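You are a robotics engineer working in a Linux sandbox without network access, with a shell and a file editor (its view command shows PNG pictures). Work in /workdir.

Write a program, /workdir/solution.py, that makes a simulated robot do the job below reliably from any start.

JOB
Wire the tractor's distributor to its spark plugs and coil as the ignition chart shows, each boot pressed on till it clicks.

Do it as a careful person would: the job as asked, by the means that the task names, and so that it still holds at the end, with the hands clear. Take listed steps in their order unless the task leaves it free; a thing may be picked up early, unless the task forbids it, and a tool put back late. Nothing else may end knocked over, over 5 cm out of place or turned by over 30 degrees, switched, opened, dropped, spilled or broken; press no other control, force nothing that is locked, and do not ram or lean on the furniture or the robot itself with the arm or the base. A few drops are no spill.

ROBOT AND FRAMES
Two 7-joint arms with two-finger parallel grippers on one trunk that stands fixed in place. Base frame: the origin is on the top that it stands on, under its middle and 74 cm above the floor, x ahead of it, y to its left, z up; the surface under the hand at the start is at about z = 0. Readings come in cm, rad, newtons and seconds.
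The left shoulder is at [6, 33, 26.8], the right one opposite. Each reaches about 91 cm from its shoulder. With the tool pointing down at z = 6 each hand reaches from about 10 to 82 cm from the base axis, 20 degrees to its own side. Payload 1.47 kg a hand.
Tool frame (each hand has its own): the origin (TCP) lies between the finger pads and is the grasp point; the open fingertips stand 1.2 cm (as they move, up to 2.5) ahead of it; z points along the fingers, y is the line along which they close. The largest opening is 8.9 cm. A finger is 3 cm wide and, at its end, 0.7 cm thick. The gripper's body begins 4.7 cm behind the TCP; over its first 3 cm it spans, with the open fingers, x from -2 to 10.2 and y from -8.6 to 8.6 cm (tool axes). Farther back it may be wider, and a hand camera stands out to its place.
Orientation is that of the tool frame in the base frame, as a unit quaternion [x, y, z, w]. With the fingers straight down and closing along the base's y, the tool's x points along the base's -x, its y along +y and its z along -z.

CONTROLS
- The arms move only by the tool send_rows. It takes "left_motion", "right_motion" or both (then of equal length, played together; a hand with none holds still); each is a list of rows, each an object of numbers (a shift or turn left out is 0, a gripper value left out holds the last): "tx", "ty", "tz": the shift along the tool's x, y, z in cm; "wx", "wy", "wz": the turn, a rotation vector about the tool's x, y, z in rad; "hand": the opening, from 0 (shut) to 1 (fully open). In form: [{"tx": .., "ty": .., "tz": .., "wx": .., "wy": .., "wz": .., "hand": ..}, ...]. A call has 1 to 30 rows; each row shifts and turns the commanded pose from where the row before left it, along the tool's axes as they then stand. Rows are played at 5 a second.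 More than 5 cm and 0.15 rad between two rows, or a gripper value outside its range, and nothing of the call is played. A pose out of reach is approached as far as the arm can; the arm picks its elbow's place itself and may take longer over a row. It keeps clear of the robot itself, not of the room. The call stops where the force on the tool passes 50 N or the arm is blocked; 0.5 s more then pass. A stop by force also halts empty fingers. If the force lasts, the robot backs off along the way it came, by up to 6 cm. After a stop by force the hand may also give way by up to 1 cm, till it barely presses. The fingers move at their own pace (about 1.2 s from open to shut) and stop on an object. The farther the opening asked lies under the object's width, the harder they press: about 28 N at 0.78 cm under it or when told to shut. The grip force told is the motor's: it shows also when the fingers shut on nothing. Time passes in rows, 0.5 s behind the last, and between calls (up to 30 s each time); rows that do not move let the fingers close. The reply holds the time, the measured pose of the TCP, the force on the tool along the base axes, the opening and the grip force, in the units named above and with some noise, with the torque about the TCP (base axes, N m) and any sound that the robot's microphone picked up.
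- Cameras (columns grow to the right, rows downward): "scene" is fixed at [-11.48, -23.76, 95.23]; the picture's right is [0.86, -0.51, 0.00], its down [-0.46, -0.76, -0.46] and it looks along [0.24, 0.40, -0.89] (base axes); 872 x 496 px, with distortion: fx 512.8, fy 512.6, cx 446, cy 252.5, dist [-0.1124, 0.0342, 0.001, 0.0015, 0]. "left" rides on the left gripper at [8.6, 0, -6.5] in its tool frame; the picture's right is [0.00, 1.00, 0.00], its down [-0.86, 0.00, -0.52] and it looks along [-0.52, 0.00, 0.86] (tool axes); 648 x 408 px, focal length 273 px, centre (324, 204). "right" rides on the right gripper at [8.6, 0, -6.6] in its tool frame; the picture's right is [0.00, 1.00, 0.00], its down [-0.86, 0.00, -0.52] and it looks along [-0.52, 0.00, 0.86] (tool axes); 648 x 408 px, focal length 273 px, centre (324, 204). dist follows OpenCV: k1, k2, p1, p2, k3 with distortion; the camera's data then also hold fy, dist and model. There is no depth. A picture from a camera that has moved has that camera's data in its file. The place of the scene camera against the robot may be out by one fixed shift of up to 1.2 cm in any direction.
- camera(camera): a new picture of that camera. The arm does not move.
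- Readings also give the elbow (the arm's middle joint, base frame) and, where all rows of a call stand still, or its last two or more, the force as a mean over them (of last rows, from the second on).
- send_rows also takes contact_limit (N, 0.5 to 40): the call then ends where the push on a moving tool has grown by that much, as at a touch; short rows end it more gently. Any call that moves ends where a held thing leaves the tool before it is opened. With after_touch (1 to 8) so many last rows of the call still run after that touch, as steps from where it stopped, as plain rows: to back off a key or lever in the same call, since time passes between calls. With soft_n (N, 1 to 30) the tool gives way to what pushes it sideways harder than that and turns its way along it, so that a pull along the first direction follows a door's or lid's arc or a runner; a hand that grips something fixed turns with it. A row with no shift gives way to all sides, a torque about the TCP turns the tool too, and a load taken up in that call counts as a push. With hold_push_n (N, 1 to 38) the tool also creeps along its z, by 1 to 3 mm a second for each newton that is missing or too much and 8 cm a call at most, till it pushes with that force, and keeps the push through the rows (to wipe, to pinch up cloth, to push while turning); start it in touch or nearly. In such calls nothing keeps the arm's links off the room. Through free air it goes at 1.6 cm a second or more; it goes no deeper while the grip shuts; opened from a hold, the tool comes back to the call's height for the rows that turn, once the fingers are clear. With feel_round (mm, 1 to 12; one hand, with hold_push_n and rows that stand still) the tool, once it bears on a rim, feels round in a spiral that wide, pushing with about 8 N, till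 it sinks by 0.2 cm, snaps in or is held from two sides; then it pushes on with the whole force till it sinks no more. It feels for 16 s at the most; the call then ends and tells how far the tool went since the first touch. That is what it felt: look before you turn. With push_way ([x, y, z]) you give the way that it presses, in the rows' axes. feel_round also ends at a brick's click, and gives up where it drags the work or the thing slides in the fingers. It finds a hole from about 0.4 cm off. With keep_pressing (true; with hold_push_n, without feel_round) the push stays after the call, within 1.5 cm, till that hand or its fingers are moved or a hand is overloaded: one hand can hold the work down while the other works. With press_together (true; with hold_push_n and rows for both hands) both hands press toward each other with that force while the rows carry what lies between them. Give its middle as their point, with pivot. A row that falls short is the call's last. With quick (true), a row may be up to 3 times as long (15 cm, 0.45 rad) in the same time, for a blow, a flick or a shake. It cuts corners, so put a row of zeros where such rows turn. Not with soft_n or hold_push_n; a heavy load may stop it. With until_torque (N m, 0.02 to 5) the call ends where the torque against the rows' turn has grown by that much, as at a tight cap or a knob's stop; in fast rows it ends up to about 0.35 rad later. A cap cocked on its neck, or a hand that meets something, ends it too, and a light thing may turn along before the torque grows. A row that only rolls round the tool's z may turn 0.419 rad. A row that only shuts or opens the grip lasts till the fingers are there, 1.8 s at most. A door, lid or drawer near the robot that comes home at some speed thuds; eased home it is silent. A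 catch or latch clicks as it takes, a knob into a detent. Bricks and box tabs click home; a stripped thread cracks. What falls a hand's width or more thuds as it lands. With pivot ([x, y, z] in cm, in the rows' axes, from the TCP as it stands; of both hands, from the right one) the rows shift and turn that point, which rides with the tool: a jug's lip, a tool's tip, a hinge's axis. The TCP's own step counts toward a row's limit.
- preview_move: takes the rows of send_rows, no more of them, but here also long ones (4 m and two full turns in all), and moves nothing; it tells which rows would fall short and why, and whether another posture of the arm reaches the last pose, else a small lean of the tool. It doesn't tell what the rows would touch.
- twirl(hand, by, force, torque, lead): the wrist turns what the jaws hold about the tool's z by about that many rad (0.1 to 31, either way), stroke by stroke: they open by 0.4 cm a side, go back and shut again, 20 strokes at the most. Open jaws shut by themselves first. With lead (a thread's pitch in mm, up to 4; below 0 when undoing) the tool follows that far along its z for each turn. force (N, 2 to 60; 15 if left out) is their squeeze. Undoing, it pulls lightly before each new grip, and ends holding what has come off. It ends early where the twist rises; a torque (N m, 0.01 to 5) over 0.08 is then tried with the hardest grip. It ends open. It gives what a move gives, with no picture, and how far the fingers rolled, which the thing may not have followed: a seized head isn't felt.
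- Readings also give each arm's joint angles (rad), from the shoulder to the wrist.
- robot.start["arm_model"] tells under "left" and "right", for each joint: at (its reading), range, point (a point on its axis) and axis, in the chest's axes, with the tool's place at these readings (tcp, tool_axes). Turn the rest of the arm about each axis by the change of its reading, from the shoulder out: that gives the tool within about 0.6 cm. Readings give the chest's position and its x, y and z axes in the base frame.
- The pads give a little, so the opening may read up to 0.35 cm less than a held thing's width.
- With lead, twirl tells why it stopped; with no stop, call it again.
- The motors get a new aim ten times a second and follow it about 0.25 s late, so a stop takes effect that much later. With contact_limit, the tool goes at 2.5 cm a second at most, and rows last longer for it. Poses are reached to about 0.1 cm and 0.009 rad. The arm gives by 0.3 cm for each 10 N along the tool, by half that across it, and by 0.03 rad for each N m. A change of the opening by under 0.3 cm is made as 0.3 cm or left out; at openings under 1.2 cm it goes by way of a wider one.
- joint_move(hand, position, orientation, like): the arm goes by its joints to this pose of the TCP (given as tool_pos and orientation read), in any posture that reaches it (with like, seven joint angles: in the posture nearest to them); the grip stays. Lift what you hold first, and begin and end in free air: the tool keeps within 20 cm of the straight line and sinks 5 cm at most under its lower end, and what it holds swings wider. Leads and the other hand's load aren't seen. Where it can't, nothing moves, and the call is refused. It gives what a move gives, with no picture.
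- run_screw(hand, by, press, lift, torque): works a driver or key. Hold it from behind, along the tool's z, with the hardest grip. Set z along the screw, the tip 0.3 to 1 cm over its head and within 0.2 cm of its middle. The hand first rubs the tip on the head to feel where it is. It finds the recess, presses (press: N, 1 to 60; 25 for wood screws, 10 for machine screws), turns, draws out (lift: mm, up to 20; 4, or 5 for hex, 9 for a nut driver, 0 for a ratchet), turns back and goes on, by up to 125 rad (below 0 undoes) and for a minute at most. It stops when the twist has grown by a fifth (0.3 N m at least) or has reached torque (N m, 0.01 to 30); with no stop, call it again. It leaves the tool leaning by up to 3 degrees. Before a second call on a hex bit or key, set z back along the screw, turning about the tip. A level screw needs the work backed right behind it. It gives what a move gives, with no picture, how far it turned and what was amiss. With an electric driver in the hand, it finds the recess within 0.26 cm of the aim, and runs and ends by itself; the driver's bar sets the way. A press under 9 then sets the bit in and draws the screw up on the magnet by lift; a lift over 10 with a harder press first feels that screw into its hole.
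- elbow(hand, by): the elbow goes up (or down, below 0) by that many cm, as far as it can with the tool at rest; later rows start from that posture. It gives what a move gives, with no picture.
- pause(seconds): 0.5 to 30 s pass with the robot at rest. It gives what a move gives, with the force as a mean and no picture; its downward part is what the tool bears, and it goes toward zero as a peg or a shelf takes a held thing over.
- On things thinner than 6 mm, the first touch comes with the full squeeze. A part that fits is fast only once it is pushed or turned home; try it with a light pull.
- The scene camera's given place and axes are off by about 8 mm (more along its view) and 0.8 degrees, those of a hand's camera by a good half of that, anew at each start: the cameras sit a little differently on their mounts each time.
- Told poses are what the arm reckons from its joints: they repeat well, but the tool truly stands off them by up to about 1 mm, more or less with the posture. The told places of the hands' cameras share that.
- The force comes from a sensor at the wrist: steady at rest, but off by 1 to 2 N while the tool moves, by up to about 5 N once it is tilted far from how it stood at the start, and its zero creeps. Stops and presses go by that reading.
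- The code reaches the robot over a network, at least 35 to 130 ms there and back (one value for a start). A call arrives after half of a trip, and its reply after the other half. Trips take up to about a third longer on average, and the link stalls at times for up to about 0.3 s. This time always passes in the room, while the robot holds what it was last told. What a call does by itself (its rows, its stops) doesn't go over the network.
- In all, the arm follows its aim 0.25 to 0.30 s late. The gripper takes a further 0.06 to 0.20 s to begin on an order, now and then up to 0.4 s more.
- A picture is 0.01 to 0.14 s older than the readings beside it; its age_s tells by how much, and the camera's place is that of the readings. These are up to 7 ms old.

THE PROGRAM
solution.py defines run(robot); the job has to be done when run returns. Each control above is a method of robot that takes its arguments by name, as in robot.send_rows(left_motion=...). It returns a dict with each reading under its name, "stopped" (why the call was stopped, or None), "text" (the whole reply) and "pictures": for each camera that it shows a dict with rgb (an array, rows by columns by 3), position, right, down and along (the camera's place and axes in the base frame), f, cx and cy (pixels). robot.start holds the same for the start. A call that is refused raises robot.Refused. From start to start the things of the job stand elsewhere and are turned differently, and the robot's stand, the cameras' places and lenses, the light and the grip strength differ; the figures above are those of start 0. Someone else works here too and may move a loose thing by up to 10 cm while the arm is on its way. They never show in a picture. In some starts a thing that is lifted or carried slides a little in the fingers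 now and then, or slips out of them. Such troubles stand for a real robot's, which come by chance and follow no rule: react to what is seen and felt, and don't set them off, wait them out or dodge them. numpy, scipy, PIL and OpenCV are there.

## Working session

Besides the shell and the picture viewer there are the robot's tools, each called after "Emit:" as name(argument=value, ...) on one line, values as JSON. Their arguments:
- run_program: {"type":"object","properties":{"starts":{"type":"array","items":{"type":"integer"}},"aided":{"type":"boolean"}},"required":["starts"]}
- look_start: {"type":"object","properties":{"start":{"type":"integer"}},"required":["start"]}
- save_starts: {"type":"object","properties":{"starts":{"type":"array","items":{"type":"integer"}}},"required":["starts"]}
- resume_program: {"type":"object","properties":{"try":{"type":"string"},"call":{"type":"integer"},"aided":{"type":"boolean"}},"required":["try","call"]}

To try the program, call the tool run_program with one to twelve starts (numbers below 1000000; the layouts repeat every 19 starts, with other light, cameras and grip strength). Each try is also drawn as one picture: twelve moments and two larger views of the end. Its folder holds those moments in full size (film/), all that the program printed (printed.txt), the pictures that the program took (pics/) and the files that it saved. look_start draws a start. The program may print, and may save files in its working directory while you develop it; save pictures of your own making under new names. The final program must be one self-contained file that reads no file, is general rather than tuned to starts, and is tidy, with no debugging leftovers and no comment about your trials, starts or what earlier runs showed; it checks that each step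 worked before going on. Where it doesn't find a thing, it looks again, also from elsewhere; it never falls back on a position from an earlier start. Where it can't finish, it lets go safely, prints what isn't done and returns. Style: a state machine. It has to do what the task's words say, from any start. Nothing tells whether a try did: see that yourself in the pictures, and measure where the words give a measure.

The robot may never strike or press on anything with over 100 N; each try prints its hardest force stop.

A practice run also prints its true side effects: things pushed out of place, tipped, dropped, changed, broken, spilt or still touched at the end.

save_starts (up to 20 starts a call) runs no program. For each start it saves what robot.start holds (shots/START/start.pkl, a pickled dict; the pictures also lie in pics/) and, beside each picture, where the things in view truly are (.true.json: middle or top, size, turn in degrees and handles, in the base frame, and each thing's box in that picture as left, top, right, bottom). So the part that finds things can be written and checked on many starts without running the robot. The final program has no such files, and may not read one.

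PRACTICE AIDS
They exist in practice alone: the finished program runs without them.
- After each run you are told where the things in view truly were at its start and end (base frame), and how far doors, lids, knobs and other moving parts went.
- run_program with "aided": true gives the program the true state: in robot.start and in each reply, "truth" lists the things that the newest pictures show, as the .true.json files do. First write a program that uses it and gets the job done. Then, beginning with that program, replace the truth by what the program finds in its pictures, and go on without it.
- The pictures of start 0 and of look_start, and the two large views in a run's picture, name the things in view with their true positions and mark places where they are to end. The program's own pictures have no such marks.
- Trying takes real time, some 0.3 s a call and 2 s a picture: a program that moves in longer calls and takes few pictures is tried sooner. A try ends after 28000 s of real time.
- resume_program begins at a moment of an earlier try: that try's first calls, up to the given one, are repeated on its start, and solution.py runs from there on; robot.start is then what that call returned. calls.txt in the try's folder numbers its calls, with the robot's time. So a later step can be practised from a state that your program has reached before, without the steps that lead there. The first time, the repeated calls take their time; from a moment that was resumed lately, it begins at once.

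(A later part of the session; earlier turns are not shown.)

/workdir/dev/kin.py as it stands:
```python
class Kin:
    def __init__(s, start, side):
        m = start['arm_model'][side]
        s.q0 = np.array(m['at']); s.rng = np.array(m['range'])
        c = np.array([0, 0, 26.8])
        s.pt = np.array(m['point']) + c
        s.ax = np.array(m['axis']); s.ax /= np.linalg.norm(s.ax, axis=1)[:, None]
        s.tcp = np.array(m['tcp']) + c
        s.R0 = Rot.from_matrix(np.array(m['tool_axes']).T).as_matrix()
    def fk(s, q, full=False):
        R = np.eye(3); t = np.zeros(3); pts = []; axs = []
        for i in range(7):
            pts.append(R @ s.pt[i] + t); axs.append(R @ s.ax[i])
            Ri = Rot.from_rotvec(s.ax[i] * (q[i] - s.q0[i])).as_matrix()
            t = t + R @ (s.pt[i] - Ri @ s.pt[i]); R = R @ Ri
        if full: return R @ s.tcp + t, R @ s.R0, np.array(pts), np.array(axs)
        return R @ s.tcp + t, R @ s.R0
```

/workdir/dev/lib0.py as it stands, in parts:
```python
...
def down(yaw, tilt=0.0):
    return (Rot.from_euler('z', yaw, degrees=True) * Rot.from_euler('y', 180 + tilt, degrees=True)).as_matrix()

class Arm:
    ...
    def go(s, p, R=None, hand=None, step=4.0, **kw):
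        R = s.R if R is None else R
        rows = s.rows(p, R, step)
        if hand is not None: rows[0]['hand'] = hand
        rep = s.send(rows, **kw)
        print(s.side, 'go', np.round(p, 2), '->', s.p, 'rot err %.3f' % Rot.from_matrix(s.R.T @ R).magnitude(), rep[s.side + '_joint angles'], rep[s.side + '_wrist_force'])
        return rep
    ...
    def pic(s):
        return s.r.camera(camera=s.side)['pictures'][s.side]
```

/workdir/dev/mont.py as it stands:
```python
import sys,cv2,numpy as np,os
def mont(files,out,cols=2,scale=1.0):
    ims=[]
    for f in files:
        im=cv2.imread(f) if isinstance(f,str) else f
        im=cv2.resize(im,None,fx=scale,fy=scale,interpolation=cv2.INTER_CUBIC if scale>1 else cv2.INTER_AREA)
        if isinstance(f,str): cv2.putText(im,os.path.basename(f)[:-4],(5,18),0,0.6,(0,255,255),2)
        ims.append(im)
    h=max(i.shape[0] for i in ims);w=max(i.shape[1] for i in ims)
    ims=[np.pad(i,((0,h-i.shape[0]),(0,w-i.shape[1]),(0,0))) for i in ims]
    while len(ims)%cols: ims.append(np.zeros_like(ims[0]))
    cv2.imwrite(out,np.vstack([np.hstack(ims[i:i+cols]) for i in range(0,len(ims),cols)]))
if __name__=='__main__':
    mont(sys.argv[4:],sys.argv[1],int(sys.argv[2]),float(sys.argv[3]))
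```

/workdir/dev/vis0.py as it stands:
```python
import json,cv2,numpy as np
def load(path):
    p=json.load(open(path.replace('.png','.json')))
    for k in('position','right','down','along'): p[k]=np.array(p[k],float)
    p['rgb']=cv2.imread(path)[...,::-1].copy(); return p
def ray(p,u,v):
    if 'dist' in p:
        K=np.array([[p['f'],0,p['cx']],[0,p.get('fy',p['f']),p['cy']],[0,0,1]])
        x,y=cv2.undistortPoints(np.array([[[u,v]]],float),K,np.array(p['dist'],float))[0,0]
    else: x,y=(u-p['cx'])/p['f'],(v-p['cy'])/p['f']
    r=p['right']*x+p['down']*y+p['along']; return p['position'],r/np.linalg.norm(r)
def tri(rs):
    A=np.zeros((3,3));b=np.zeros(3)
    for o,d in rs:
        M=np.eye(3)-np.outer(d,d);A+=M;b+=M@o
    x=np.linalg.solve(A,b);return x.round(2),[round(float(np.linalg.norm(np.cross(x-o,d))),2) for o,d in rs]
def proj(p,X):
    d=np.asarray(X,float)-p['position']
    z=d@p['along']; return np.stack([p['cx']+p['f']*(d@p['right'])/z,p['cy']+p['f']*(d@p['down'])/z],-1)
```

View /workdir/v/a.png

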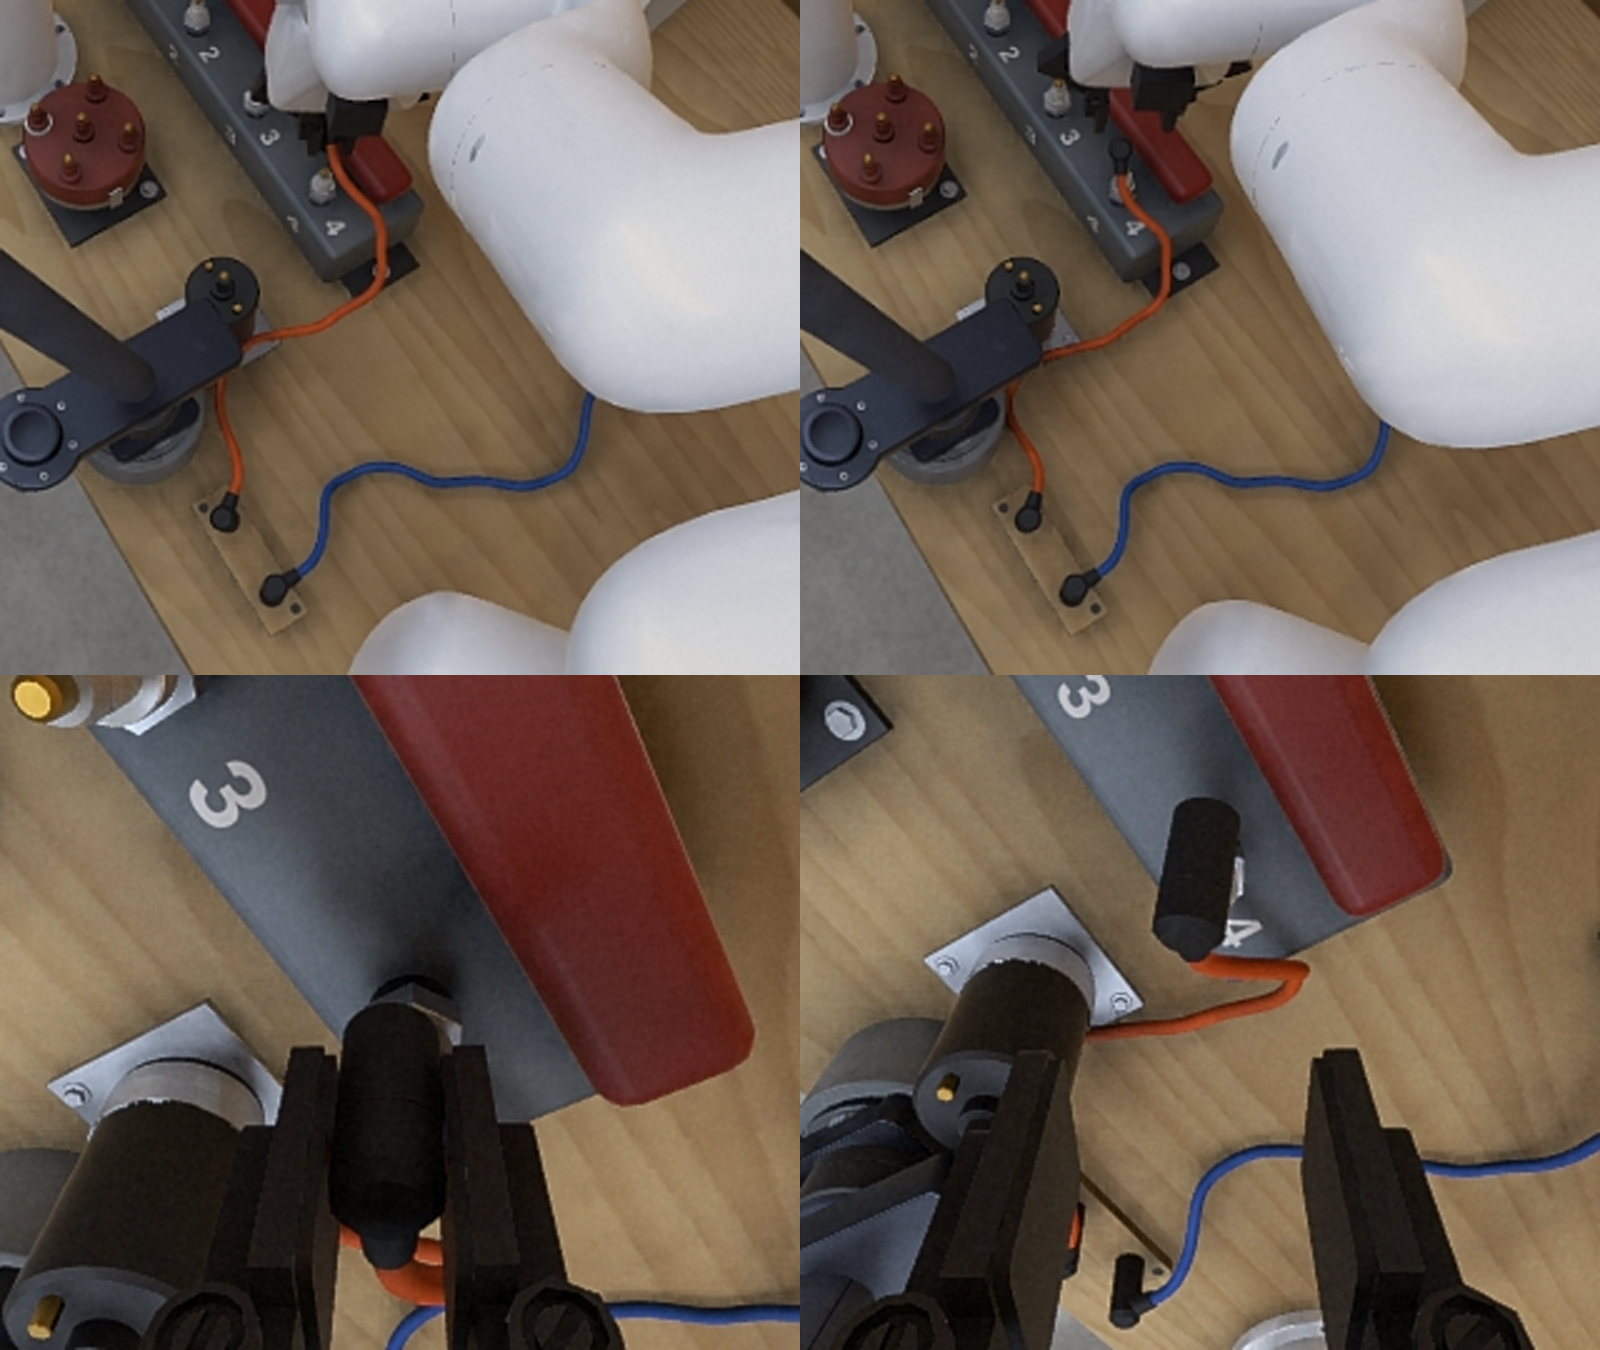

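```bash
cd /workdir; cat > dev/e5.py <<'E'
def run(robot):
    L, R = Arm(robot, 'left'), Arm(robot, 'right')
    R.go([30, 0, 38], down(-20), hand=1)
    R.go([24, 10, 34], down(-60)); R.pic()
    for p, y, t in [([18, 14, 28], -120, 0), ([16, 14, 24], -180, 0), ([18, 14, 22], -180, 20), ([12, 14, 20], -200, -20), ([14, 12, 22], -250, -15), ([16, 12, 24], -180, 0), ([20,-10,18],-180,15), ([28,-12,16],-180,15), ([8,-13,16],-180,15), ([25,-35,25],-100,0)]:
        R.go(p, down(y, t)); R.pic()
    L.go([25, 62, 36], down(-20), hand=1); L.pic()
    for p, y, t in [([20, 56, 22], -90, 10), ([28, 50, 24], -150, 10), ([28, 35, 28], -150, 0), ([22, 20, 24], -180, 0), ([20, 16, 22], -180, 20), ([14, 12, 20], -220, -20), ([12, 10, 22], -270, -15)]:
        L.go(p, down(y, t)); L.pic()
E
cat dev/lib0.py dev/kin.py dev/e5.py > solution.py
```

```text
(no output)
```

Emit:
run_program(starts=[0,9,16], aided=true)

```text
start 0: the program ran to its end; ended at 42 s after 39 calls; force stops 0; side effects: none; picture: runs/006_start0/film.png
truly, at the start (base frame, cm): orange ignition lead middle [17.5, 59.0, 1.5]; orange lead boot middle [2.0, 59.0, 2.7], turned 0.0 degrees; orange lead boot middle [33.0, 59.0, 2.7], turned 180.0 degrees; orange ignition lead middle [17.5, 53.0, 1.5]; orange lead boot middle [2.0, 53.0, 2.7], turned 0.0 degrees; orange lead boot middle [33.0, 53.0, 2.7], turned 180.0 degrees; orange ignition lead middle [17.5, 47.0, 1.5]; orange lead boot middle [2.0, 47.0, 2.7], turned 0.0 degrees; orange lead boot middle [33.0, 47.0, 2.7], turned 180.0 degrees; orange ignition lead middle [17.5, -10.0, 1.5]; orange lead boot middle [2.0, -10.0, 2.7], turned 0.0 degrees; orange lead boot middle [33.0, -10.0, 2.7], turned -180.0 degrees; blue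 ignition lead middle [17.5, -16.0, 1.5]; blue lead boot middle [2.0, -16.0, 2.7], turned 0.0 degrees; blue lead boot middle [33.0, -16.0, 2.7], turned -180.0 degrees; ignition chart middle [51.2, 26.6, 13.3], turned -80.0 degrees
truly, at the end (base frame, cm): orange ignition lead middle [17.5, 59.0, 1.5]; orange lead boot middle [33.0, 59.0, 2.7], turned 180.0 degrees; orange ignition lead middle [17.5, 53.0, 1.5]; orange ignition lead middle [17.5, 47.0, 1.5]; orange ignition lead middle [17.5, -10.0, 1.5]; orange lead boot middle [2.0, -10.0, 2.7], turned 0.0 degrees; orange lead boot middle [33.0, -10.0, 2.7], turned -180.0 degrees; blue ignition lead middle [17.5, -16.0, 1.5]; blue lead boot middle [2.0, -16.0, 2.7], turned 0.0 degrees; blue lead boot middle [33.0, -16.0, 2.7], turned -180.0 degrees; ignition chart middle [51.2, 26.6, 13.3], turned -80.0 degrees
000e-02  3.802e+01] rot err 0.003 [0.777, -0.227, 0.141, 1.841, 0.03, 1.525, -1.88] [0.0, 0.2, -0.5]
right go [24 10 34] -> [24.   10.06 33.98] rot err 0.004 [0.822, -0.044, 0.34, 1.766, 0.019, 1.417, -0.935] [0.1, 0.2, -0.1]
right go [18 14 28] -> [18.02 14.06 27.95] rot err 0.004 [0.881, 0.024, 0.443, 1.868, -0.012, 1.248, 0.283] [0.2, 0.2, 0.1]
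right go [16 14 24] -> [15.95 13.93 23.97] rot err 0.003 [0.906, 0.03, 0.463, 1.976, -0.017, 1.141, 1.375] [0.0, 0.0, 0.3]
right go [18 14 22] -> [18.09 14.01 22.05] rot err 0.006 [0.963, 0.037, 0.504, 2.059, -0.419, 1.052, 1.679] [-0.5, 0.6, -0.2]
right go [12 14 20] -> [11.99 14.02 19.96] rot err 0.006 [0.857, 0.026, 0.45, 2.133, 0.403, 0.991, 1.426] [0.3, 0.0, 0.1]
right go [14 12 22] -> [14.04 11.95 22.  ] rot err 0.006 [0.799, -0.204, 0.518, 2.32, 0.349, 0.812, 2.328] [-0.1, 0.2, -0.2]
right go [16 12 24] -> [15.93 12.03 23.96] rot err 0.009 [0.836, -0.038, 0.513, 2.046, 0.012, 1.131, 1.339] [-0.2, 0.0, 0.0]
right go [ 20 -10  18] -> [ 19.93 -10.04  17.96] rot err 0.005 [0.909, -0.824, 0.291, 2.873, -0.023, 0.956, 1.138] [0.0, 0.6, -0.3]
right go [ 28 -12  16] -> [ 28.03 -12.03  16.11] rot err 0.004 [0.726, -0.644, 0.159, 2.859, -0.154, 0.757, 0.963] [-0.6, 0.9, -0.3]
right go [  8 -13  16] -> [  7.94 -12.96  15.89] rot err 0.008 [1.241, -1.1, 0.539, 2.979, 0.222, 1.192, 1.429] [0.4, 0.6, -0.3]
right go [ 25 -35  25] -> [ 24.97 -34.94  24.87] rot err 0.013 [0.949, -1.401, -0.581, 2.69, -0.576, 1.778, -0.693] [0.4, 0.5, 0.2]
left go [25 62 36] -> [24.99 62.06 35.96] rot err 0.004 [-1.269, -0.45, 0.209, 2.086, 0.091, 1.497, 1.71] [-0.5, 0.3, -0.4]
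left go [20 56 22] -> [19.93 55.96 22.02] rot err 0.005 [-0.974, -0.873, 0.021, 2.791, -0.091, 1.082, 0.644] [-0.6, 0.8, -0.2]
left go [28 50 24] -> [28.03 50.05 24.  ] rot err 0.004 [-0.557, -0.871, -0.103, 2.74, -0.066, 1.094, -0.082] [-0.8, 0.5, -0.3]
left go [28 35 28] -> [28.13 34.92 28.01] rot err 0.005 [-0.386, -0.948, 0.195, 2.597, 0.161, 1.485, 0.243] [-0.1, 0.0, -0.6]
left go [22 20 24] -> [21.97 20.02 23.95] rot err 0.009 [-0.002, -1.15, 0.468, 2.724, 0.415, 1.531, 0.18] [-0.1, 0.1, -0.3]
left go [20 16 22] -> [20.1  16.01 22.08] rot err 0.006 [0.216, -1.559, 0.712, 2.889, 0.602, 1.426, 0.382] [-0.3, 0.5, -0.5]
left go [14 12 20] -> [13.94 11.97 20.03] rot err 0.007 [0.187, -0.791, 0.744, 2.574, 0.494, 1.595, -0.112] [-0.2, 0.1, -0.8]
left go [12 10 22] -> [12.01  9.98 21.92] rot err 0.003 [0.48, -0.81, 0.719, 2.545, 0.351, 1.511, -0.67] [-0.3, 0.1, -0.3]

start 9: the program ran to its end; ended at 41 s after 39 calls; force stops 0; side effects: none; picture: runs/006_start9/film.png
truly, at the start (base frame, cm): orange ignition lead middle [17.5, 59.0, 1.5]; orange lead boot middle [2.0, 59.0, 2.7], turned 0.0 degrees; orange lead boot middle [33.0, 59.0, 2.7], turned 180.0 degrees; orange ignition lead middle [17.5, 53.0, 1.5]; orange lead boot middle [2.0, 53.0, 2.7], turned 0.0 degrees; orange lead boot middle [33.0, 53.0, 2.7], turned 180.0 degrees; orange ignition lead middle [17.5, 47.0, 1.5]; orange lead boot middle [2.0, 47.0, 2.7], turned 0.0 degrees; orange ignition lead middle [17.5, -10.0, 1.5]; orange lead boot middle [2.0, -10.0, 2.7], turned 0.0 degrees; orange lead boot middle [33.0, -10.0, 2.7], turned -180.0 degrees; blue ignition lead middle [17.5, -16.0, 1.5]; blue lead boot middle [2.0, -16.0, 2.7], turned 0.0 degrees; blue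 lead boot middle [33.0, -16.0, 2.7], turned -180.0 degrees; ignition chart middle [52.2, 21.7, 13.3], turned -106.0 degrees
truly, at the end (base frame, cm): orange ignition lead middle [17.5, 59.0, 1.5]; orange lead boot middle [2.0, 59.0, 2.7], turned 0.0 degrees; orange lead boot middle [33.0, 59.0, 2.7], turned 180.0 degrees; orange ignition lead middle [17.5, 53.0, 1.5]; orange lead boot middle [2.0, 53.0, 2.7], turned 0.0 degrees; orange lead boot middle [33.0, 53.0, 2.7], turned 180.0 degrees; orange ignition lead middle [17.5, 47.0, 1.5]; orange lead boot middle [2.0, 47.0, 2.7], turned 0.0 degrees; orange lead boot middle [33.0, 47.0, 2.7], turned 180.0 degrees; orange ignition lead middle [17.5, -10.0, 1.5]; orange lead boot middle [2.0, -10.0, 2.7], turned 0.0 degrees; orange lead boot middle [33.0, -10.0, 2.7], turned -180.0 degrees; blue ignition lead middle [17.5, -16.0, 1.5]; blue lead boot middle [2.0, -16.0, 2.7], turned 0.0 degrees; blue lead boot middle [33.0, -16.0, 2.7], turned -180.0 degrees; ignition chart middle [52.2, 21.7, 13.3], turned -106.0 degrees
2  3.804e+01] rot err 0.002 [0.768, -0.229, 0.15, 1.841, 0.035, 1.524, -1.883] [-0.1, 0.1, 0.1]
right go [24 10 34] -> [24.   10.09 33.97] rot err 0.004 [0.815, -0.038, 0.353, 1.761, 0.014, 1.422, -0.932] [0.0, 0.0, 0.2]
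right go [18 14 28] -> [18.07 13.95 27.99] rot err 0.005 [0.876, 0.028, 0.449, 1.862, -0.014, 1.257, 0.288] [-0.1, -0.3, 0.0]
right go [16 14 24] -> [15.98 13.97 24.04] rot err 0.004 [0.902, 0.031, 0.464, 1.972, -0.012, 1.141, 1.372] [-0.1, 0.1, 0.1]
right go [18 14 22] -> [18.01 14.07 22.  ] rot err 0.002 [0.963, 0.038, 0.508, 2.061, -0.428, 1.052, 1.686] [-0.2, -0.1, -0.1]
right go [12 14 20] -> [12.04 13.96 20.01] rot err 0.006 [0.853, 0.023, 0.45, 2.135, 0.403, 0.993, 1.429] [0.0, -0.1, 0.1]
right go [14 12 22] -> [13.95 11.96 22.02] rot err 0.002 [0.801, -0.206, 0.52, 2.32, 0.346, 0.812, 2.332] [-0.2, -0.1, 0.0]
right go [16 12 24] -> [16.   12.09 23.97] rot err 0.002 [0.836, -0.035, 0.51, 2.042, 0.019, 1.131, 1.337] [-0.1, 0.1, 0.0]
right go [ 20 -10  18] -> [ 20.04 -10.06  17.94] rot err 0.009 [0.892, -0.833, 0.304, 2.878, -0.005, 0.948, 1.112] [-0.1, 0.2, -0.1]
right go [ 28 -12  16] -> [ 28.05 -12.03  16.03] rot err 0.003 [0.728, -0.642, 0.154, 2.861, -0.155, 0.754, 0.965] [-0.3, 0.2, -0.1]
right go [  8 -13  16] -> [  7.99 -12.96  15.92] rot err 0.010 [1.244, -1.103, 0.534, 2.981, 0.218, 1.19, 1.433] [0.1, 0.1, -0.1]
right go [ 25 -35  25] -> [ 25.09 -34.91  24.97] rot err 0.012 [1.075, -1.459, -0.609, 2.667, -0.623, 1.855, -0.599] [-0.1, 0.2, 0.3]
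left go [25 62 36] -> [25.03 62.   36.03] rot err 0.004 [-1.262, -0.452, 0.206, 2.086, 0.091, 1.497, 1.705] [0.2, -0.4, -0.2]
left go [20 56 22] -> [19.96 55.96 21.97] rot err 0.002 [-0.97, -0.871, 0.023, 2.791, -0.096, 1.08, 0.66] [0.1, -0.3, 0.4]
left go [28 50 24] -> [28.03 50.07 24.05] rot err 0.005 [-0.552, -0.864, -0.106, 2.733, -0.07, 1.101, -0.073] [0.0, -0.3, -0.4]
left go [28 35 28] -> [27.91 34.94 27.92] rot err 0.008 [-0.38, -0.96, 0.194, 2.606, 0.154, 1.484, 0.246] [0.2, -0.1, -0.2]
left go [22 20 24] -> [21.96 19.95 24.12] rot err 0.007 [-0.005, -1.157, 0.463, 2.723, 0.422, 1.536, 0.171] [0.1, -0.2, 0.0]
left go [20 16 22] -> [20.02 16.04 22.01] rot err 0.003 [0.222, -1.557, 0.717, 2.889, 0.597, 1.426, 0.391] [0.2, -0.1, -0.2]
left go [14 12 20] -> [14.04 11.9  20.08] rot err 0.005 [0.188, -0.78, 0.742, 2.569, 0.489, 1.593, -0.112] [0.3, -0.2, 0.1]
left go [12 10 22] -> [11.98 10.02 22.02] rot err 0.003 [0.475, -0.824, 0.724, 2.546, 0.358, 1.515, -0.675] [0.3, -0.5, 0.0]

start 16: the program ran to its end; ended at 41 s after 39 calls; force stops 0; side effects: none; picture: runs/006_start16/film.png
truly, at the start (base frame, cm): orange ignition lead middle [17.5, 59.0, 1.5]; orange lead boot middle [2.0, 59.0, 2.7], turned 0.0 degrees; orange lead boot middle [33.0, 59.0, 2.7], turned 180.0 degrees; orange ignition lead middle [17.5, 53.0, 1.5]; orange lead boot middle [2.0, 53.0, 2.7], turned 0.0 degrees; orange lead boot middle [33.0, 53.0, 2.7], turned 180.0 degrees; orange ignition lead middle [17.5, 47.0, 1.5]; orange lead boot middle [2.0, 47.0, 2.7], turned 0.0 degrees; orange lead boot middle [33.0, 47.0, 2.7], turned 180.0 degrees; orange ignition lead middle [17.5, -10.0, 1.5]; orange lead boot middle [2.0, -10.0, 2.7], turned 0.0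 degrees; orange lead boot middle [33.0, -10.0, 2.7], turned -180.0 degrees; blue ignition lead middle [17.5, -16.0, 1.5]; blue lead boot middle [2.0, -16.0, 2.7], turned 0.0 degrees; blue lead boot middle [33.0, -16.0, 2.7], turned -180.0 degrees; ignition chart middle [52.1, 25.0, 13.3], turned -103.0 degrees
truly, at the end (base frame, cm): orange ignition lead middle [17.5, 59.0, 1.5]; orange lead boot middle [2.0, 59.0, 2.7], turned 0.0 degrees; orange lead boot middle [33.0, 59.0, 2.7], turned 180.0 degrees; orange ignition lead middle [17.5, 53.0, 1.5]; orange lead boot middle [2.0, 53.0, 2.7], turned 0.0 degrees; orange ignition lead middle [17.5, 47.0, 1.5]; orange lead boot middle [2.0, 47.0, 2.7], turned 0.0 degrees; orange ignition lead middle [17.5, -10.0, 1.5]; orange lead boot middle [2.0, -10.0, 2.7], turned 0.0 degrees; orange lead boot middle [33.0, -10.0, 2.7], turned -180.0 degrees; blue ignition lead middle [17.5, -16.0, 1.5]; blue lead boot middle [2.0, -16.0, 2.7], turned 0.0 degrees; blue lead boot middle [33.0, -16.0, 2.7], turned -180.0 degrees; ignition chart middle [52.1, 25.0, 13.3], turned -103.0 degrees
0e-02 3.801e+01] rot err 0.005 [0.747, -0.229, 0.169, 1.843, 0.037, 1.522, -1.883] [-0.2, 0.2, 0.6]
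right go [24 10 34] -> [23.94 10.   34.  ] rot err 0.004 [0.794, -0.045, 0.37, 1.766, 0.019, 1.419, -0.934] [-0.1, 0.0, 0.3]
right go [18 14 28] -> [18.03 14.   27.91] rot err 0.006 [0.855, 0.031, 0.469, 1.861, -0.012, 1.258, 0.281] [-0.3, -0.1, 0.4]
right go [16 14 24] -> [15.96 14.03 24.04] rot err 0.004 [0.881, 0.03, 0.487, 1.976, -0.016, 1.136, 1.374] [-0.7, 0.1, 0.1]
right go [18 14 22] -> [18.04 13.99 21.99] rot err 0.005 [0.941, 0.037, 0.531, 2.065, -0.431, 1.052, 1.688] [-0.1, 0.2, 0.2]
right go [12 14 20] -> [12.04 13.96 20.08] rot err 0.005 [0.829, 0.024, 0.471, 2.133, 0.41, 0.997, 1.426] [-0.4, 0.2, 1.2]
right go [14 12 22] -> [14.01 12.03 21.97] rot err 0.002 [0.777, -0.206, 0.543, 2.32, 0.354, 0.808, 2.323] [-0.5, -0.1, 0.3]
right go [16 12 24] -> [15.92 12.01 23.95] rot err 0.006 [0.815, -0.042, 0.532, 2.049, 0.021, 1.127, 1.332] [-0.6, 0.4, 0.1]
right go [ 20 -10  18] -> [ 20.01 -10.01  17.99] rot err 0.006 [0.874, -0.827, 0.321, 2.871, 0.007, 0.955, 1.107] [0.1, 0.2, 0.4]
right go [ 28 -12  16] -> [ 28.02 -12.05  16.09] rot err 0.004 [0.712, -0.646, 0.171, 2.859, -0.14, 0.759, 0.951] [-0.3, 0.4, 0.2]
right go [  8 -13  16] -> [  8.03 -13.01  15.9 ] rot err 0.005 [1.234, -1.114, 0.543, 2.985, 0.234, 1.192, 1.414] [0.1, -0.1, 0.1]
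right go [ 25 -35  25] -> [ 24.99 -34.97  25.05] rot err 0.004 [0.944, -1.391, -0.574, 2.684, -0.572, 1.777, -0.698] [0.1, 0.0, 0.2]
left go [25 62 36] -> [25.06 61.99 35.99] rot err 0.004 [-1.272, -0.449, 0.215, 2.082, 0.093, 1.503, 1.71] [0.1, -0.1, 0.2]
left go [20 56 22] -> [19.93 56.03 21.96] rot err 0.006 [-0.976, -0.871, 0.021, 2.793, -0.093, 1.077, 0.646] [-0.1, 0.3, -0.1]
left go [28 50 24] -> [28.09 50.01 23.96] rot err 0.007 [-0.559, -0.869, -0.094, 2.738, -0.066, 1.096, -0.072] [-0.1, 0.0, -0.4]
left go [28 35 28] -> [27.92 34.99 28.06] rot err 0.002 [-0.403, -0.958, 0.204, 2.601, 0.166, 1.492, 0.225] [0.6, 0.1, 0.4]
left go [22 20 24] -> [21.89 19.97 24.1 ] rot err 0.006 [-0.014, -1.164, 0.464, 2.724, 0.429, 1.541, 0.168] [0.1, 0.0, 0.1]
left go [20 16 22] -> [20.01 16.05 21.98] rot err 0.002 [0.222, -1.566, 0.721, 2.892, 0.602, 1.429, 0.386] [-0.2, -0.2, -0.1]
left go [14 12 20] -> [14.06 12.   20.02] rot err 0.009 [0.168, -0.787, 0.756, 2.569, 0.497, 1.602, -0.129] [0.2, 0.6, 0.3]
left go [12 10 22] -> [11.94  9.97 22.01] rot err 0.008 [0.475, -0.826, 0.728, 2.545, 0.358, 1.515, -0.67] [-0.2, 0.2, 0.0]
```

```bash
cd /workdir; ls runs/006_start0/pics/*.png | xargs -n1 basename | tr '\n' ' '; python3 - <<'E'
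import cv2,sys,glob,numpy as np
sys.path.insert(0,'dev')
from mont import mont
ims=[]
for s in (0,9,16):
    fs=sorted(glob.glob(f'runs/006_start{s}/pics/*right.png'))
    fl=sorted(glob.glob(f'runs/006_start{s}/pics/*left.png'))
    for f in (fs[4],fl[6]):
        im=cv2.imread(f)[40:290,160:480]
        ims.append(cv2.resize(im,None,fx=2,fy=2,interpolation=cv2.INTER_CUBIC))
mont([ims[i] for i in (0,2,4,1,3,5)],'v/a.png',3,1.0)
E
```

```text
000_left.png 000_right.png 000_scene.png 003_right.png 006_right.png 008_right.png 010_right.png 013_right.png 015_right.png 017_right.png 020_right.png 022_right.png 024_right.png 027_right.png 029_left.png 032_left.png 034_left.png 036_left.png 039_left.png 041_left.png 043_left.png 046_left.png 
```

View /workdir/v/a.png

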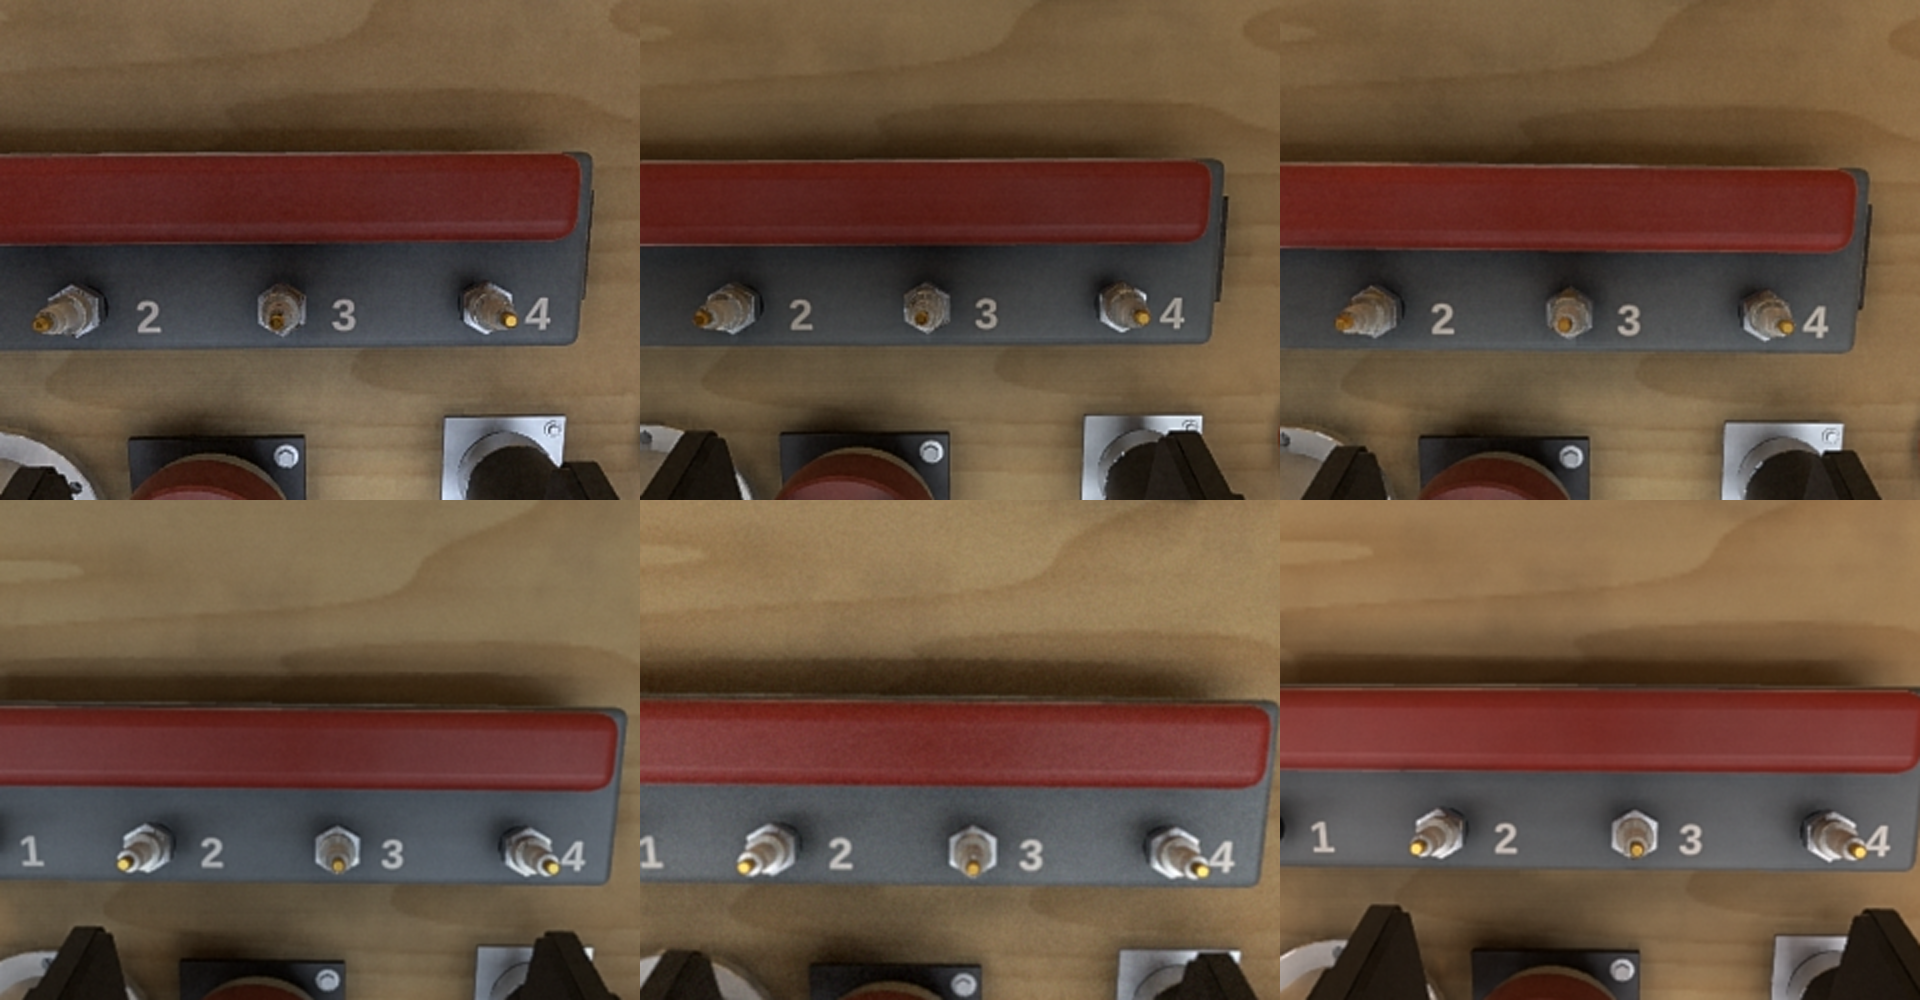

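```bash
cd /workdir; python3 - <<'E'
import cv2,sys,glob,numpy as np
sys.path.insert(0,'dev')
from mont import mont
ims=[]
for s in (0,9):
    fs=sorted(glob.glob(f'runs/006_start{s}/pics/*right.png'))
    fl=sorted(glob.glob(f'runs/006_start{s}/pics/*left.png'))
    for f in ((fs[3],fs[5]) if s==0 else (fl[7],)):
        im=cv2.imread(f)[30:330,100:520].astype(np.float32)
        B,G,R=cv2.split(cv2.GaussianBlur(im,(0,0),0.6))
        y=(G-B)/(G+B+30)
        y2=(G-B)-0.5*np.abs(R-1.3*G)
        g=lambda a:cv2.cvtColor(np.clip(a,0,255).astype(np.uint8),cv2.COLOR_GRAY2BGR)
        ims+=[im.astype(np.uint8),g(y*500),g(y2*3)]
mont(ims,'v/a.png',3,1.5)
E
```

```text
(no output)
```

View /workdir/v/a.png

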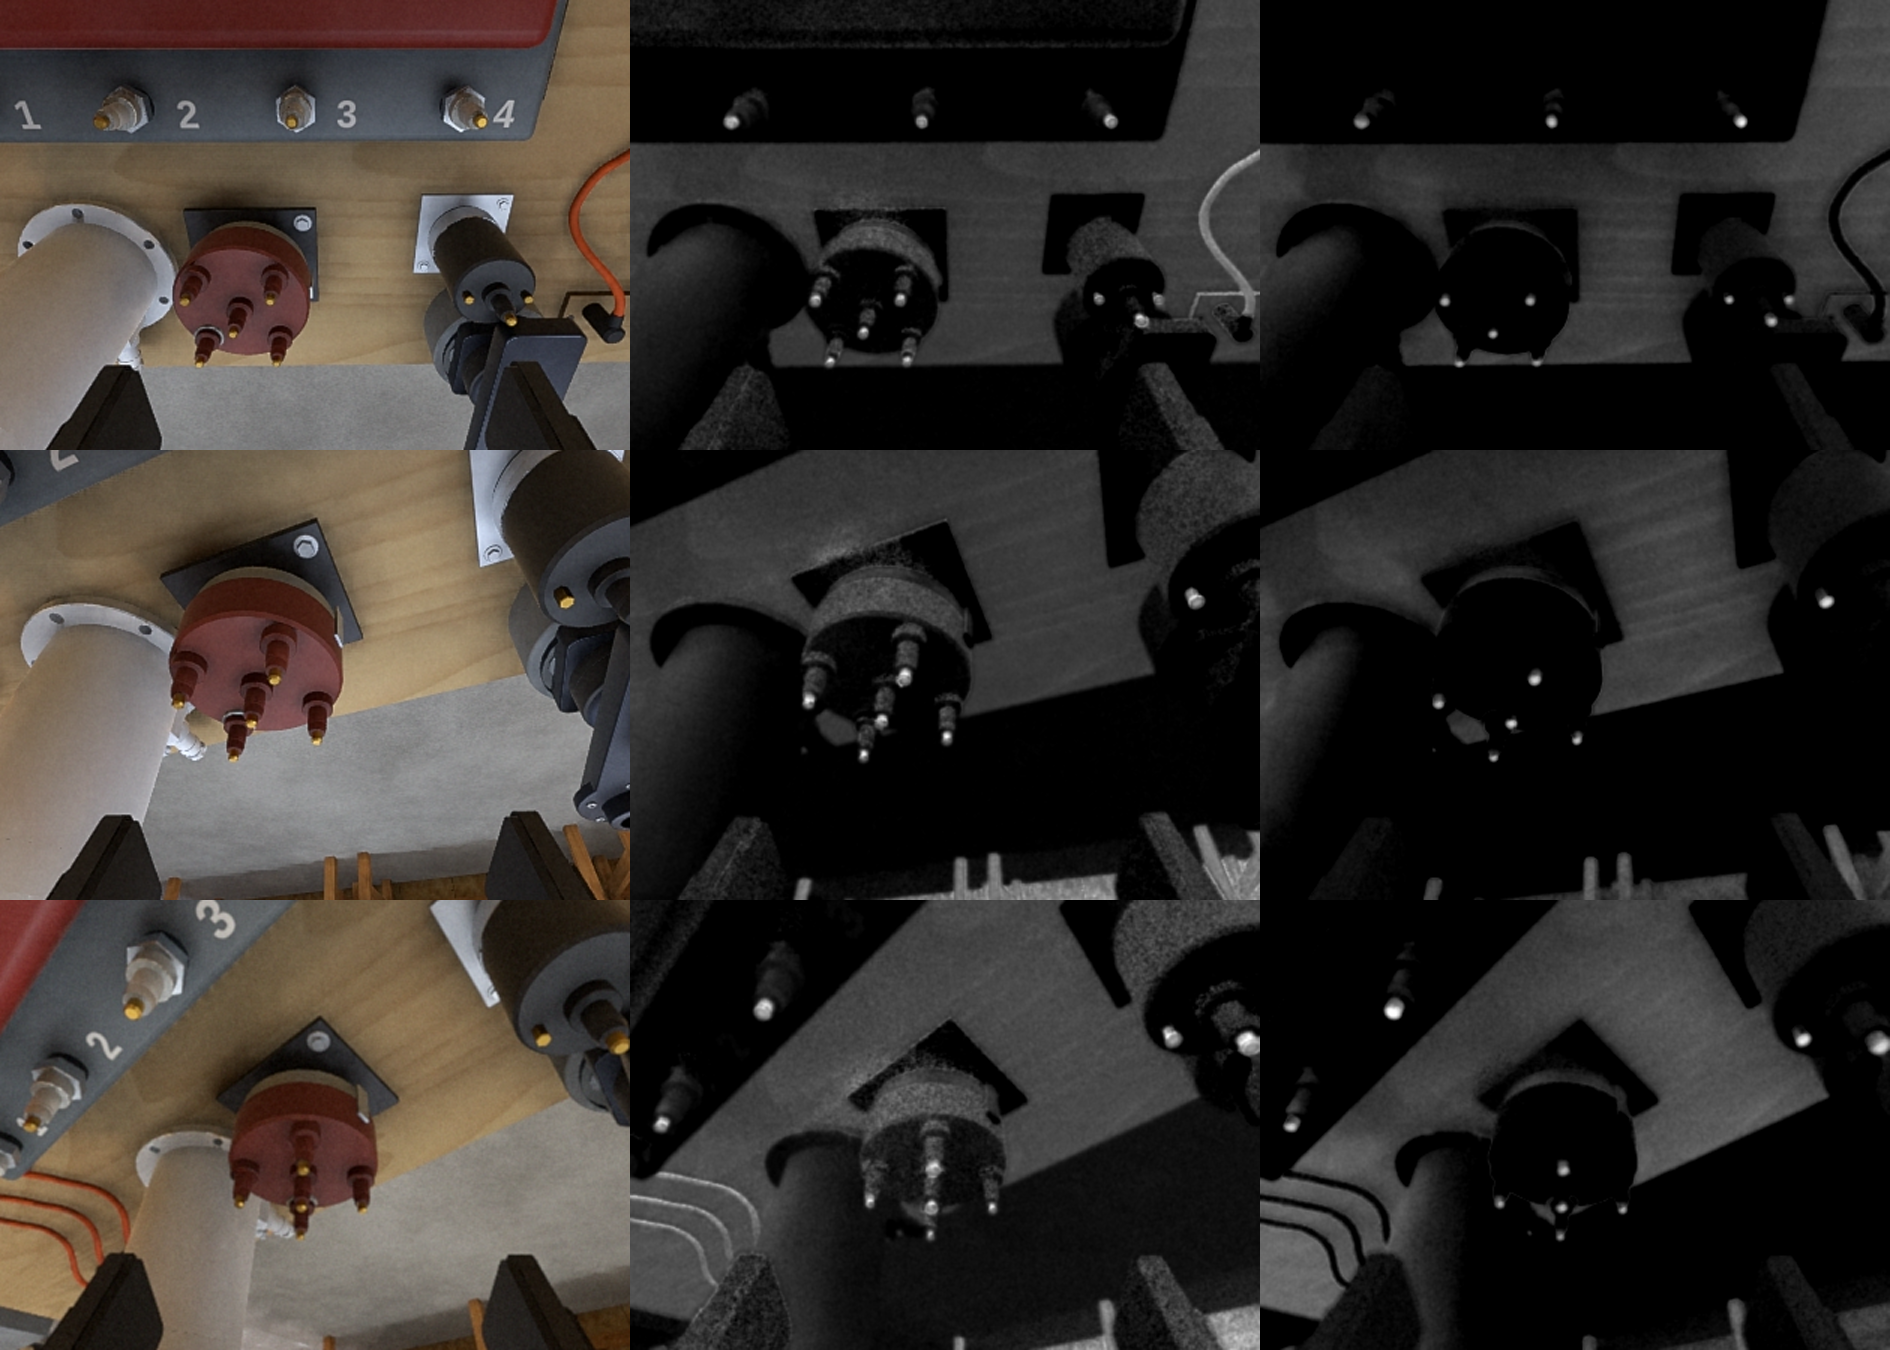

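```bash
cd /workdir; cat > dev/ba0.py <<'E'
import sys,glob; sys.path.insert(0,'dev')
from vis0 import *
from scipy.optimize import least_squares
from scipy.spatial.transform import Rotation as Rot
from scipy import ndimage as ndi
def tips(rgb):
    R,G,B=cv2.split(cv2.GaussianBlur(rgb.astype(np.float32),(0,0),0.6))
    y=np.maximum((G-B)-0.5*np.abs(R-1.3*G),0)
    n=(G-B)/(G+B+30)
    s=cv2.GaussianBlur(y,(0,0),1.0)
    th=s-cv2.morphologyEx(s,cv2.MORPH_OPEN,cv2.getStructuringElement(cv2.MORPH_ELLIPSE,(17,17)))
    pk=(s==cv2.dilate(s,np.ones((7,7))))&(th>10)&(n>0.2)
    out=[]
    for v,u in zip(*np.nonzero(pk)):
        if min(u,v,rgb.shape[1]-1-u,rgb.shape[0]-1-v)<10: continue
        w=(np.sqrt(y*np.maximum(n,0)))[v-10:v+11,u-10:u+11]
        top=cv2.GaussianBlur(w,(0,0),0.8)[8:13,8:13].max()
        lab,_=ndi.label(w>0.62*top); m=lab==lab[10,10]
        if lab[10,10]==0 or m[0].any() or m[-1].any() or m[:,0].any() or m[:,-1].any(): continue
        ww=np.clip((w/top-0.5)/0.25,0,1)*ndi.binary_dilation(m)
        cv_,cu=ndi.center_of_mass(ww)
        out.append((u-10+cu,v-10+cv_,ww.sum(),th[v,u]))
    return np.array(out).reshape(-1,4)
def corr(p,c):
    M=np.stack([p['right'],p['down'],p['along']],1)
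    return p['position']+M@c[:3], M@Rot.from_rotvec(c[3:6]).as_matrix()
def prj(p,c,X):
    o,M=corr(p,c); d=(X-o)@M
    return np.stack([p['cx']+p['f']*d[...,0]/d[...,2],p['cy']+p['f']*d[...,1]/d[...,2]],-1)
X0=np.array([[4.7,22.9,10.8],[9.8,22.9,10.8],[9.8,17.8,10.8],[4.7,17.8,10.8],[7.3,20.3,10.8],[9,3.6,11.5],[20.1,32.8,11],[20.1,24.3,11],[20.1,15.7,11],[20.1,7.1,11]])
def ba(pics):
    det=[tips(p['rgb']) for p in pics]; c=np.zeros(6); X=X0.copy()
    for gate in (14,8,4,3):
        obs=[]
        for i,p in enumerate(pics):
            uv=prj(p,c,X)
            if not len(det[i]): continue
            D=np.linalg.norm(uv[:,None]-det[i][None,:,:2],axis=2)
            for k in range(len(X)):
                j=D[k].argmin()
                if D[k,j]<gate and D[:,j].argmin()==k: obs.append((i,k,*det[i][j,:2]))
        obs=np.array(obs)
        def res(z):
            c=z[:6];X=z[6:].reshape(-1,3);r=[]
            for i,p in enumerate(pics):
                o=obs[obs[:,0]==i]
                r.append((prj(p,c,X[o[:,1].astype(int)])-o[:,2:]).ravel())
            return np.concatenate(r+[c[:3]/0.8,c[3:]/0.016,(X-X0).ravel()/10])
        s=least_squares(res,np.r_[c,X.ravel()],loss='soft_l1',f_scale=0.7); c=s.x[:6];X=s.x[6:].reshape(-1,3)
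    r=s.fun[:2*len(obs)].reshape(-1,2)
    print(' n',len(obs),'rms %.2f'%np.sqrt((r**2).mean()),'c',c[:3].round(2),np.degrees(c[3:]).round(2),'sd',(np.sqrt(np.diag(np.linalg.inv(s.jac.T@s.jac)))[:9]*0.5).round(3))
    print('  per-view mean',[r[obs[:,0]==i].mean(0).round(1).tolist() for i in range(len(pics)) if (obs[:,0]==i).any()])
    print('  ',X.round(2).tolist()); return c,X
if __name__=='__main__':
  for s in (0,9,16):
    for side in ('right','left'):
        pics=[load(f) for f in sorted(glob.glob(f'runs/006_start{s}/pics/*{side}.png'))]
        pics=pics[1:8] if side=='right' else pics[3:]
        print(s,side); ba(pics)
E
python3 dev/ba0.py
```

```text
0 right
 n 55 rms 0.21 c [ 0.17 -0.22  0.35] [0.04 0.88 0.36] sd [0.053 0.064 0.037 0.002 0.002 0.001 0.058 0.048 0.08 ]
  per-view mean [[-0.1, -0.0], [0.1, -0.2], [0.0, 0.1], [-0.0, -0.0], [-0.1, 0.2], [-0.0, -0.1], [0.0, 0.1]]
   [[4.3, 22.62, 9.67], [9.55, 22.61, 9.71], [9.56, 17.39, 9.77], [4.31, 17.37, 9.7], [6.97, 19.99, 9.81], [8.98, 2.95, 11.22], [20.18, 33.45, 10.02], [20.19, 24.52, 9.92], [20.22, 15.5, 9.98], [20.22, 6.44, 9.91]]
0 left
 n 41 rms 0.27 c [ 0.12  0.29 -1.26] [ 0.68 -0.21 -0.71] sd [0.063 0.084 0.052 0.002 0.002 0.002 0.056 0.052 0.111]
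  per-view mean [[-0.4, 0.4], [-0.3, -0.0], [0.1, -0.0], [0.2, -0.0], [-0.2, 0.1], [0.2, -0.0]]
   [[4.27, 22.55, 9.73], [9.51, 22.53, 9.81], [9.5, 17.36, 9.84], [4.29, 17.35, 9.78], [6.9, 19.95, 9.86], [8.98, 3.0, 11.33], [20.02, 33.45, 10.1], [20.05, 24.45, 10.1], [20.08, 15.48, 10.11], [20.12, 6.51, 10.15]]
9 right
 n 56 rms 0.27 c [ 0.53  0.18 -0.8 ] [0.58 0.07 0.03] sd [0.053 0.07  0.039 0.002 0.002 0.001 0.065 0.05  0.091]
  per-view mean [[0.1, 0.1], [-0.2, -0.1], [0.1, 0.2], [0.1, -0.1], [0.1, -0.3], [-0.1, 0.3], [0.0, 0.1]]
   [[4.11, 22.51, 9.56], [9.41, 22.51, 9.61], [9.43, 17.29, 9.62], [4.14, 17.26, 9.59], [6.79, 19.89, 9.64], [8.9, 2.83, 11.11], [20.05, 33.32, 9.93], [20.06, 24.48, 9.69], [20.09, 15.43, 9.73], [20.15, 6.39, 9.85]]
9 left
 n 43 rms 0.36 c [0.3  0.08 0.3 ] [ 0.22  0.21 -0.29] sd [0.061 0.074 0.045 0.002 0.002 0.002 0.047 0.046 0.103]
  per-view mean [[0.1, 0.5], [-0.4, -0.5], [0.4, 0.0], [-0.0, 0.0], [-0.1, 0.0], [0.0, 0.2]]
   [[4.34, 22.54, 9.78], [9.52, 22.51, 9.85], [9.5, 17.37, 9.86], [4.32, 17.37, 9.81], [6.91, 19.95, 9.9], [8.98, 3.08, 11.41], [19.98, 33.42, 10.07], [20.01, 24.42, 10.12], [20.03, 15.47, 10.15], [20.05, 6.54, 10.22]]
16 right
 n 57 rms 0.28 c [ 0.24 -0.2  -0.68] [ 0.21  0.11 -0.49] sd [0.049 0.068 0.035 0.002 0.002 0.001 0.063 0.05  0.087]
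  per-view mean [[0.0, 0.2], [-0.2, -0.1], [0.4, 0.4], [-0.0, -0.2], [-0.1, -0.2], [0.0, 0.1], [-0.1, -0.1]]
   [[4.29, 22.65, 9.74], [9.57, 22.62, 9.76], [9.55, 17.42, 9.75], [4.29, 17.42, 9.74], [6.92, 20.03, 9.76], [8.95, 2.97, 11.19], [20.28, 33.23, 10.18], [20.18, 24.51, 9.87], [20.2, 15.5, 9.87], [20.19, 6.49, 9.89]]
16 left
 n 28 rms 0.38 c [-0.39  0.75 -0.58] [-0.06 -0.42 -0.33] sd [0.098 0.109 0.067 0.004 0.003 0.002 0.067 0.054 0.146]
  per-view mean [[0.2, -0.0], [-0.6, 0.0], [0.3, -0.2], [-0.0, 0.1], [-0.1, 0.1], [0.1, 0.0]]
   [[4.28, 22.65, 9.79], [9.54, 22.61, 9.82], [9.01, 18.02, 11.88], [4.93, 17.36, 10.56], [6.64, 20.36, 11.69], [9.49, 4.15, 11.9], [20.12, 33.49, 10.12], [20.14, 24.47, 10.08], [20.16, 15.5, 10.2], [20.12, 6.48, 10.11]]
```

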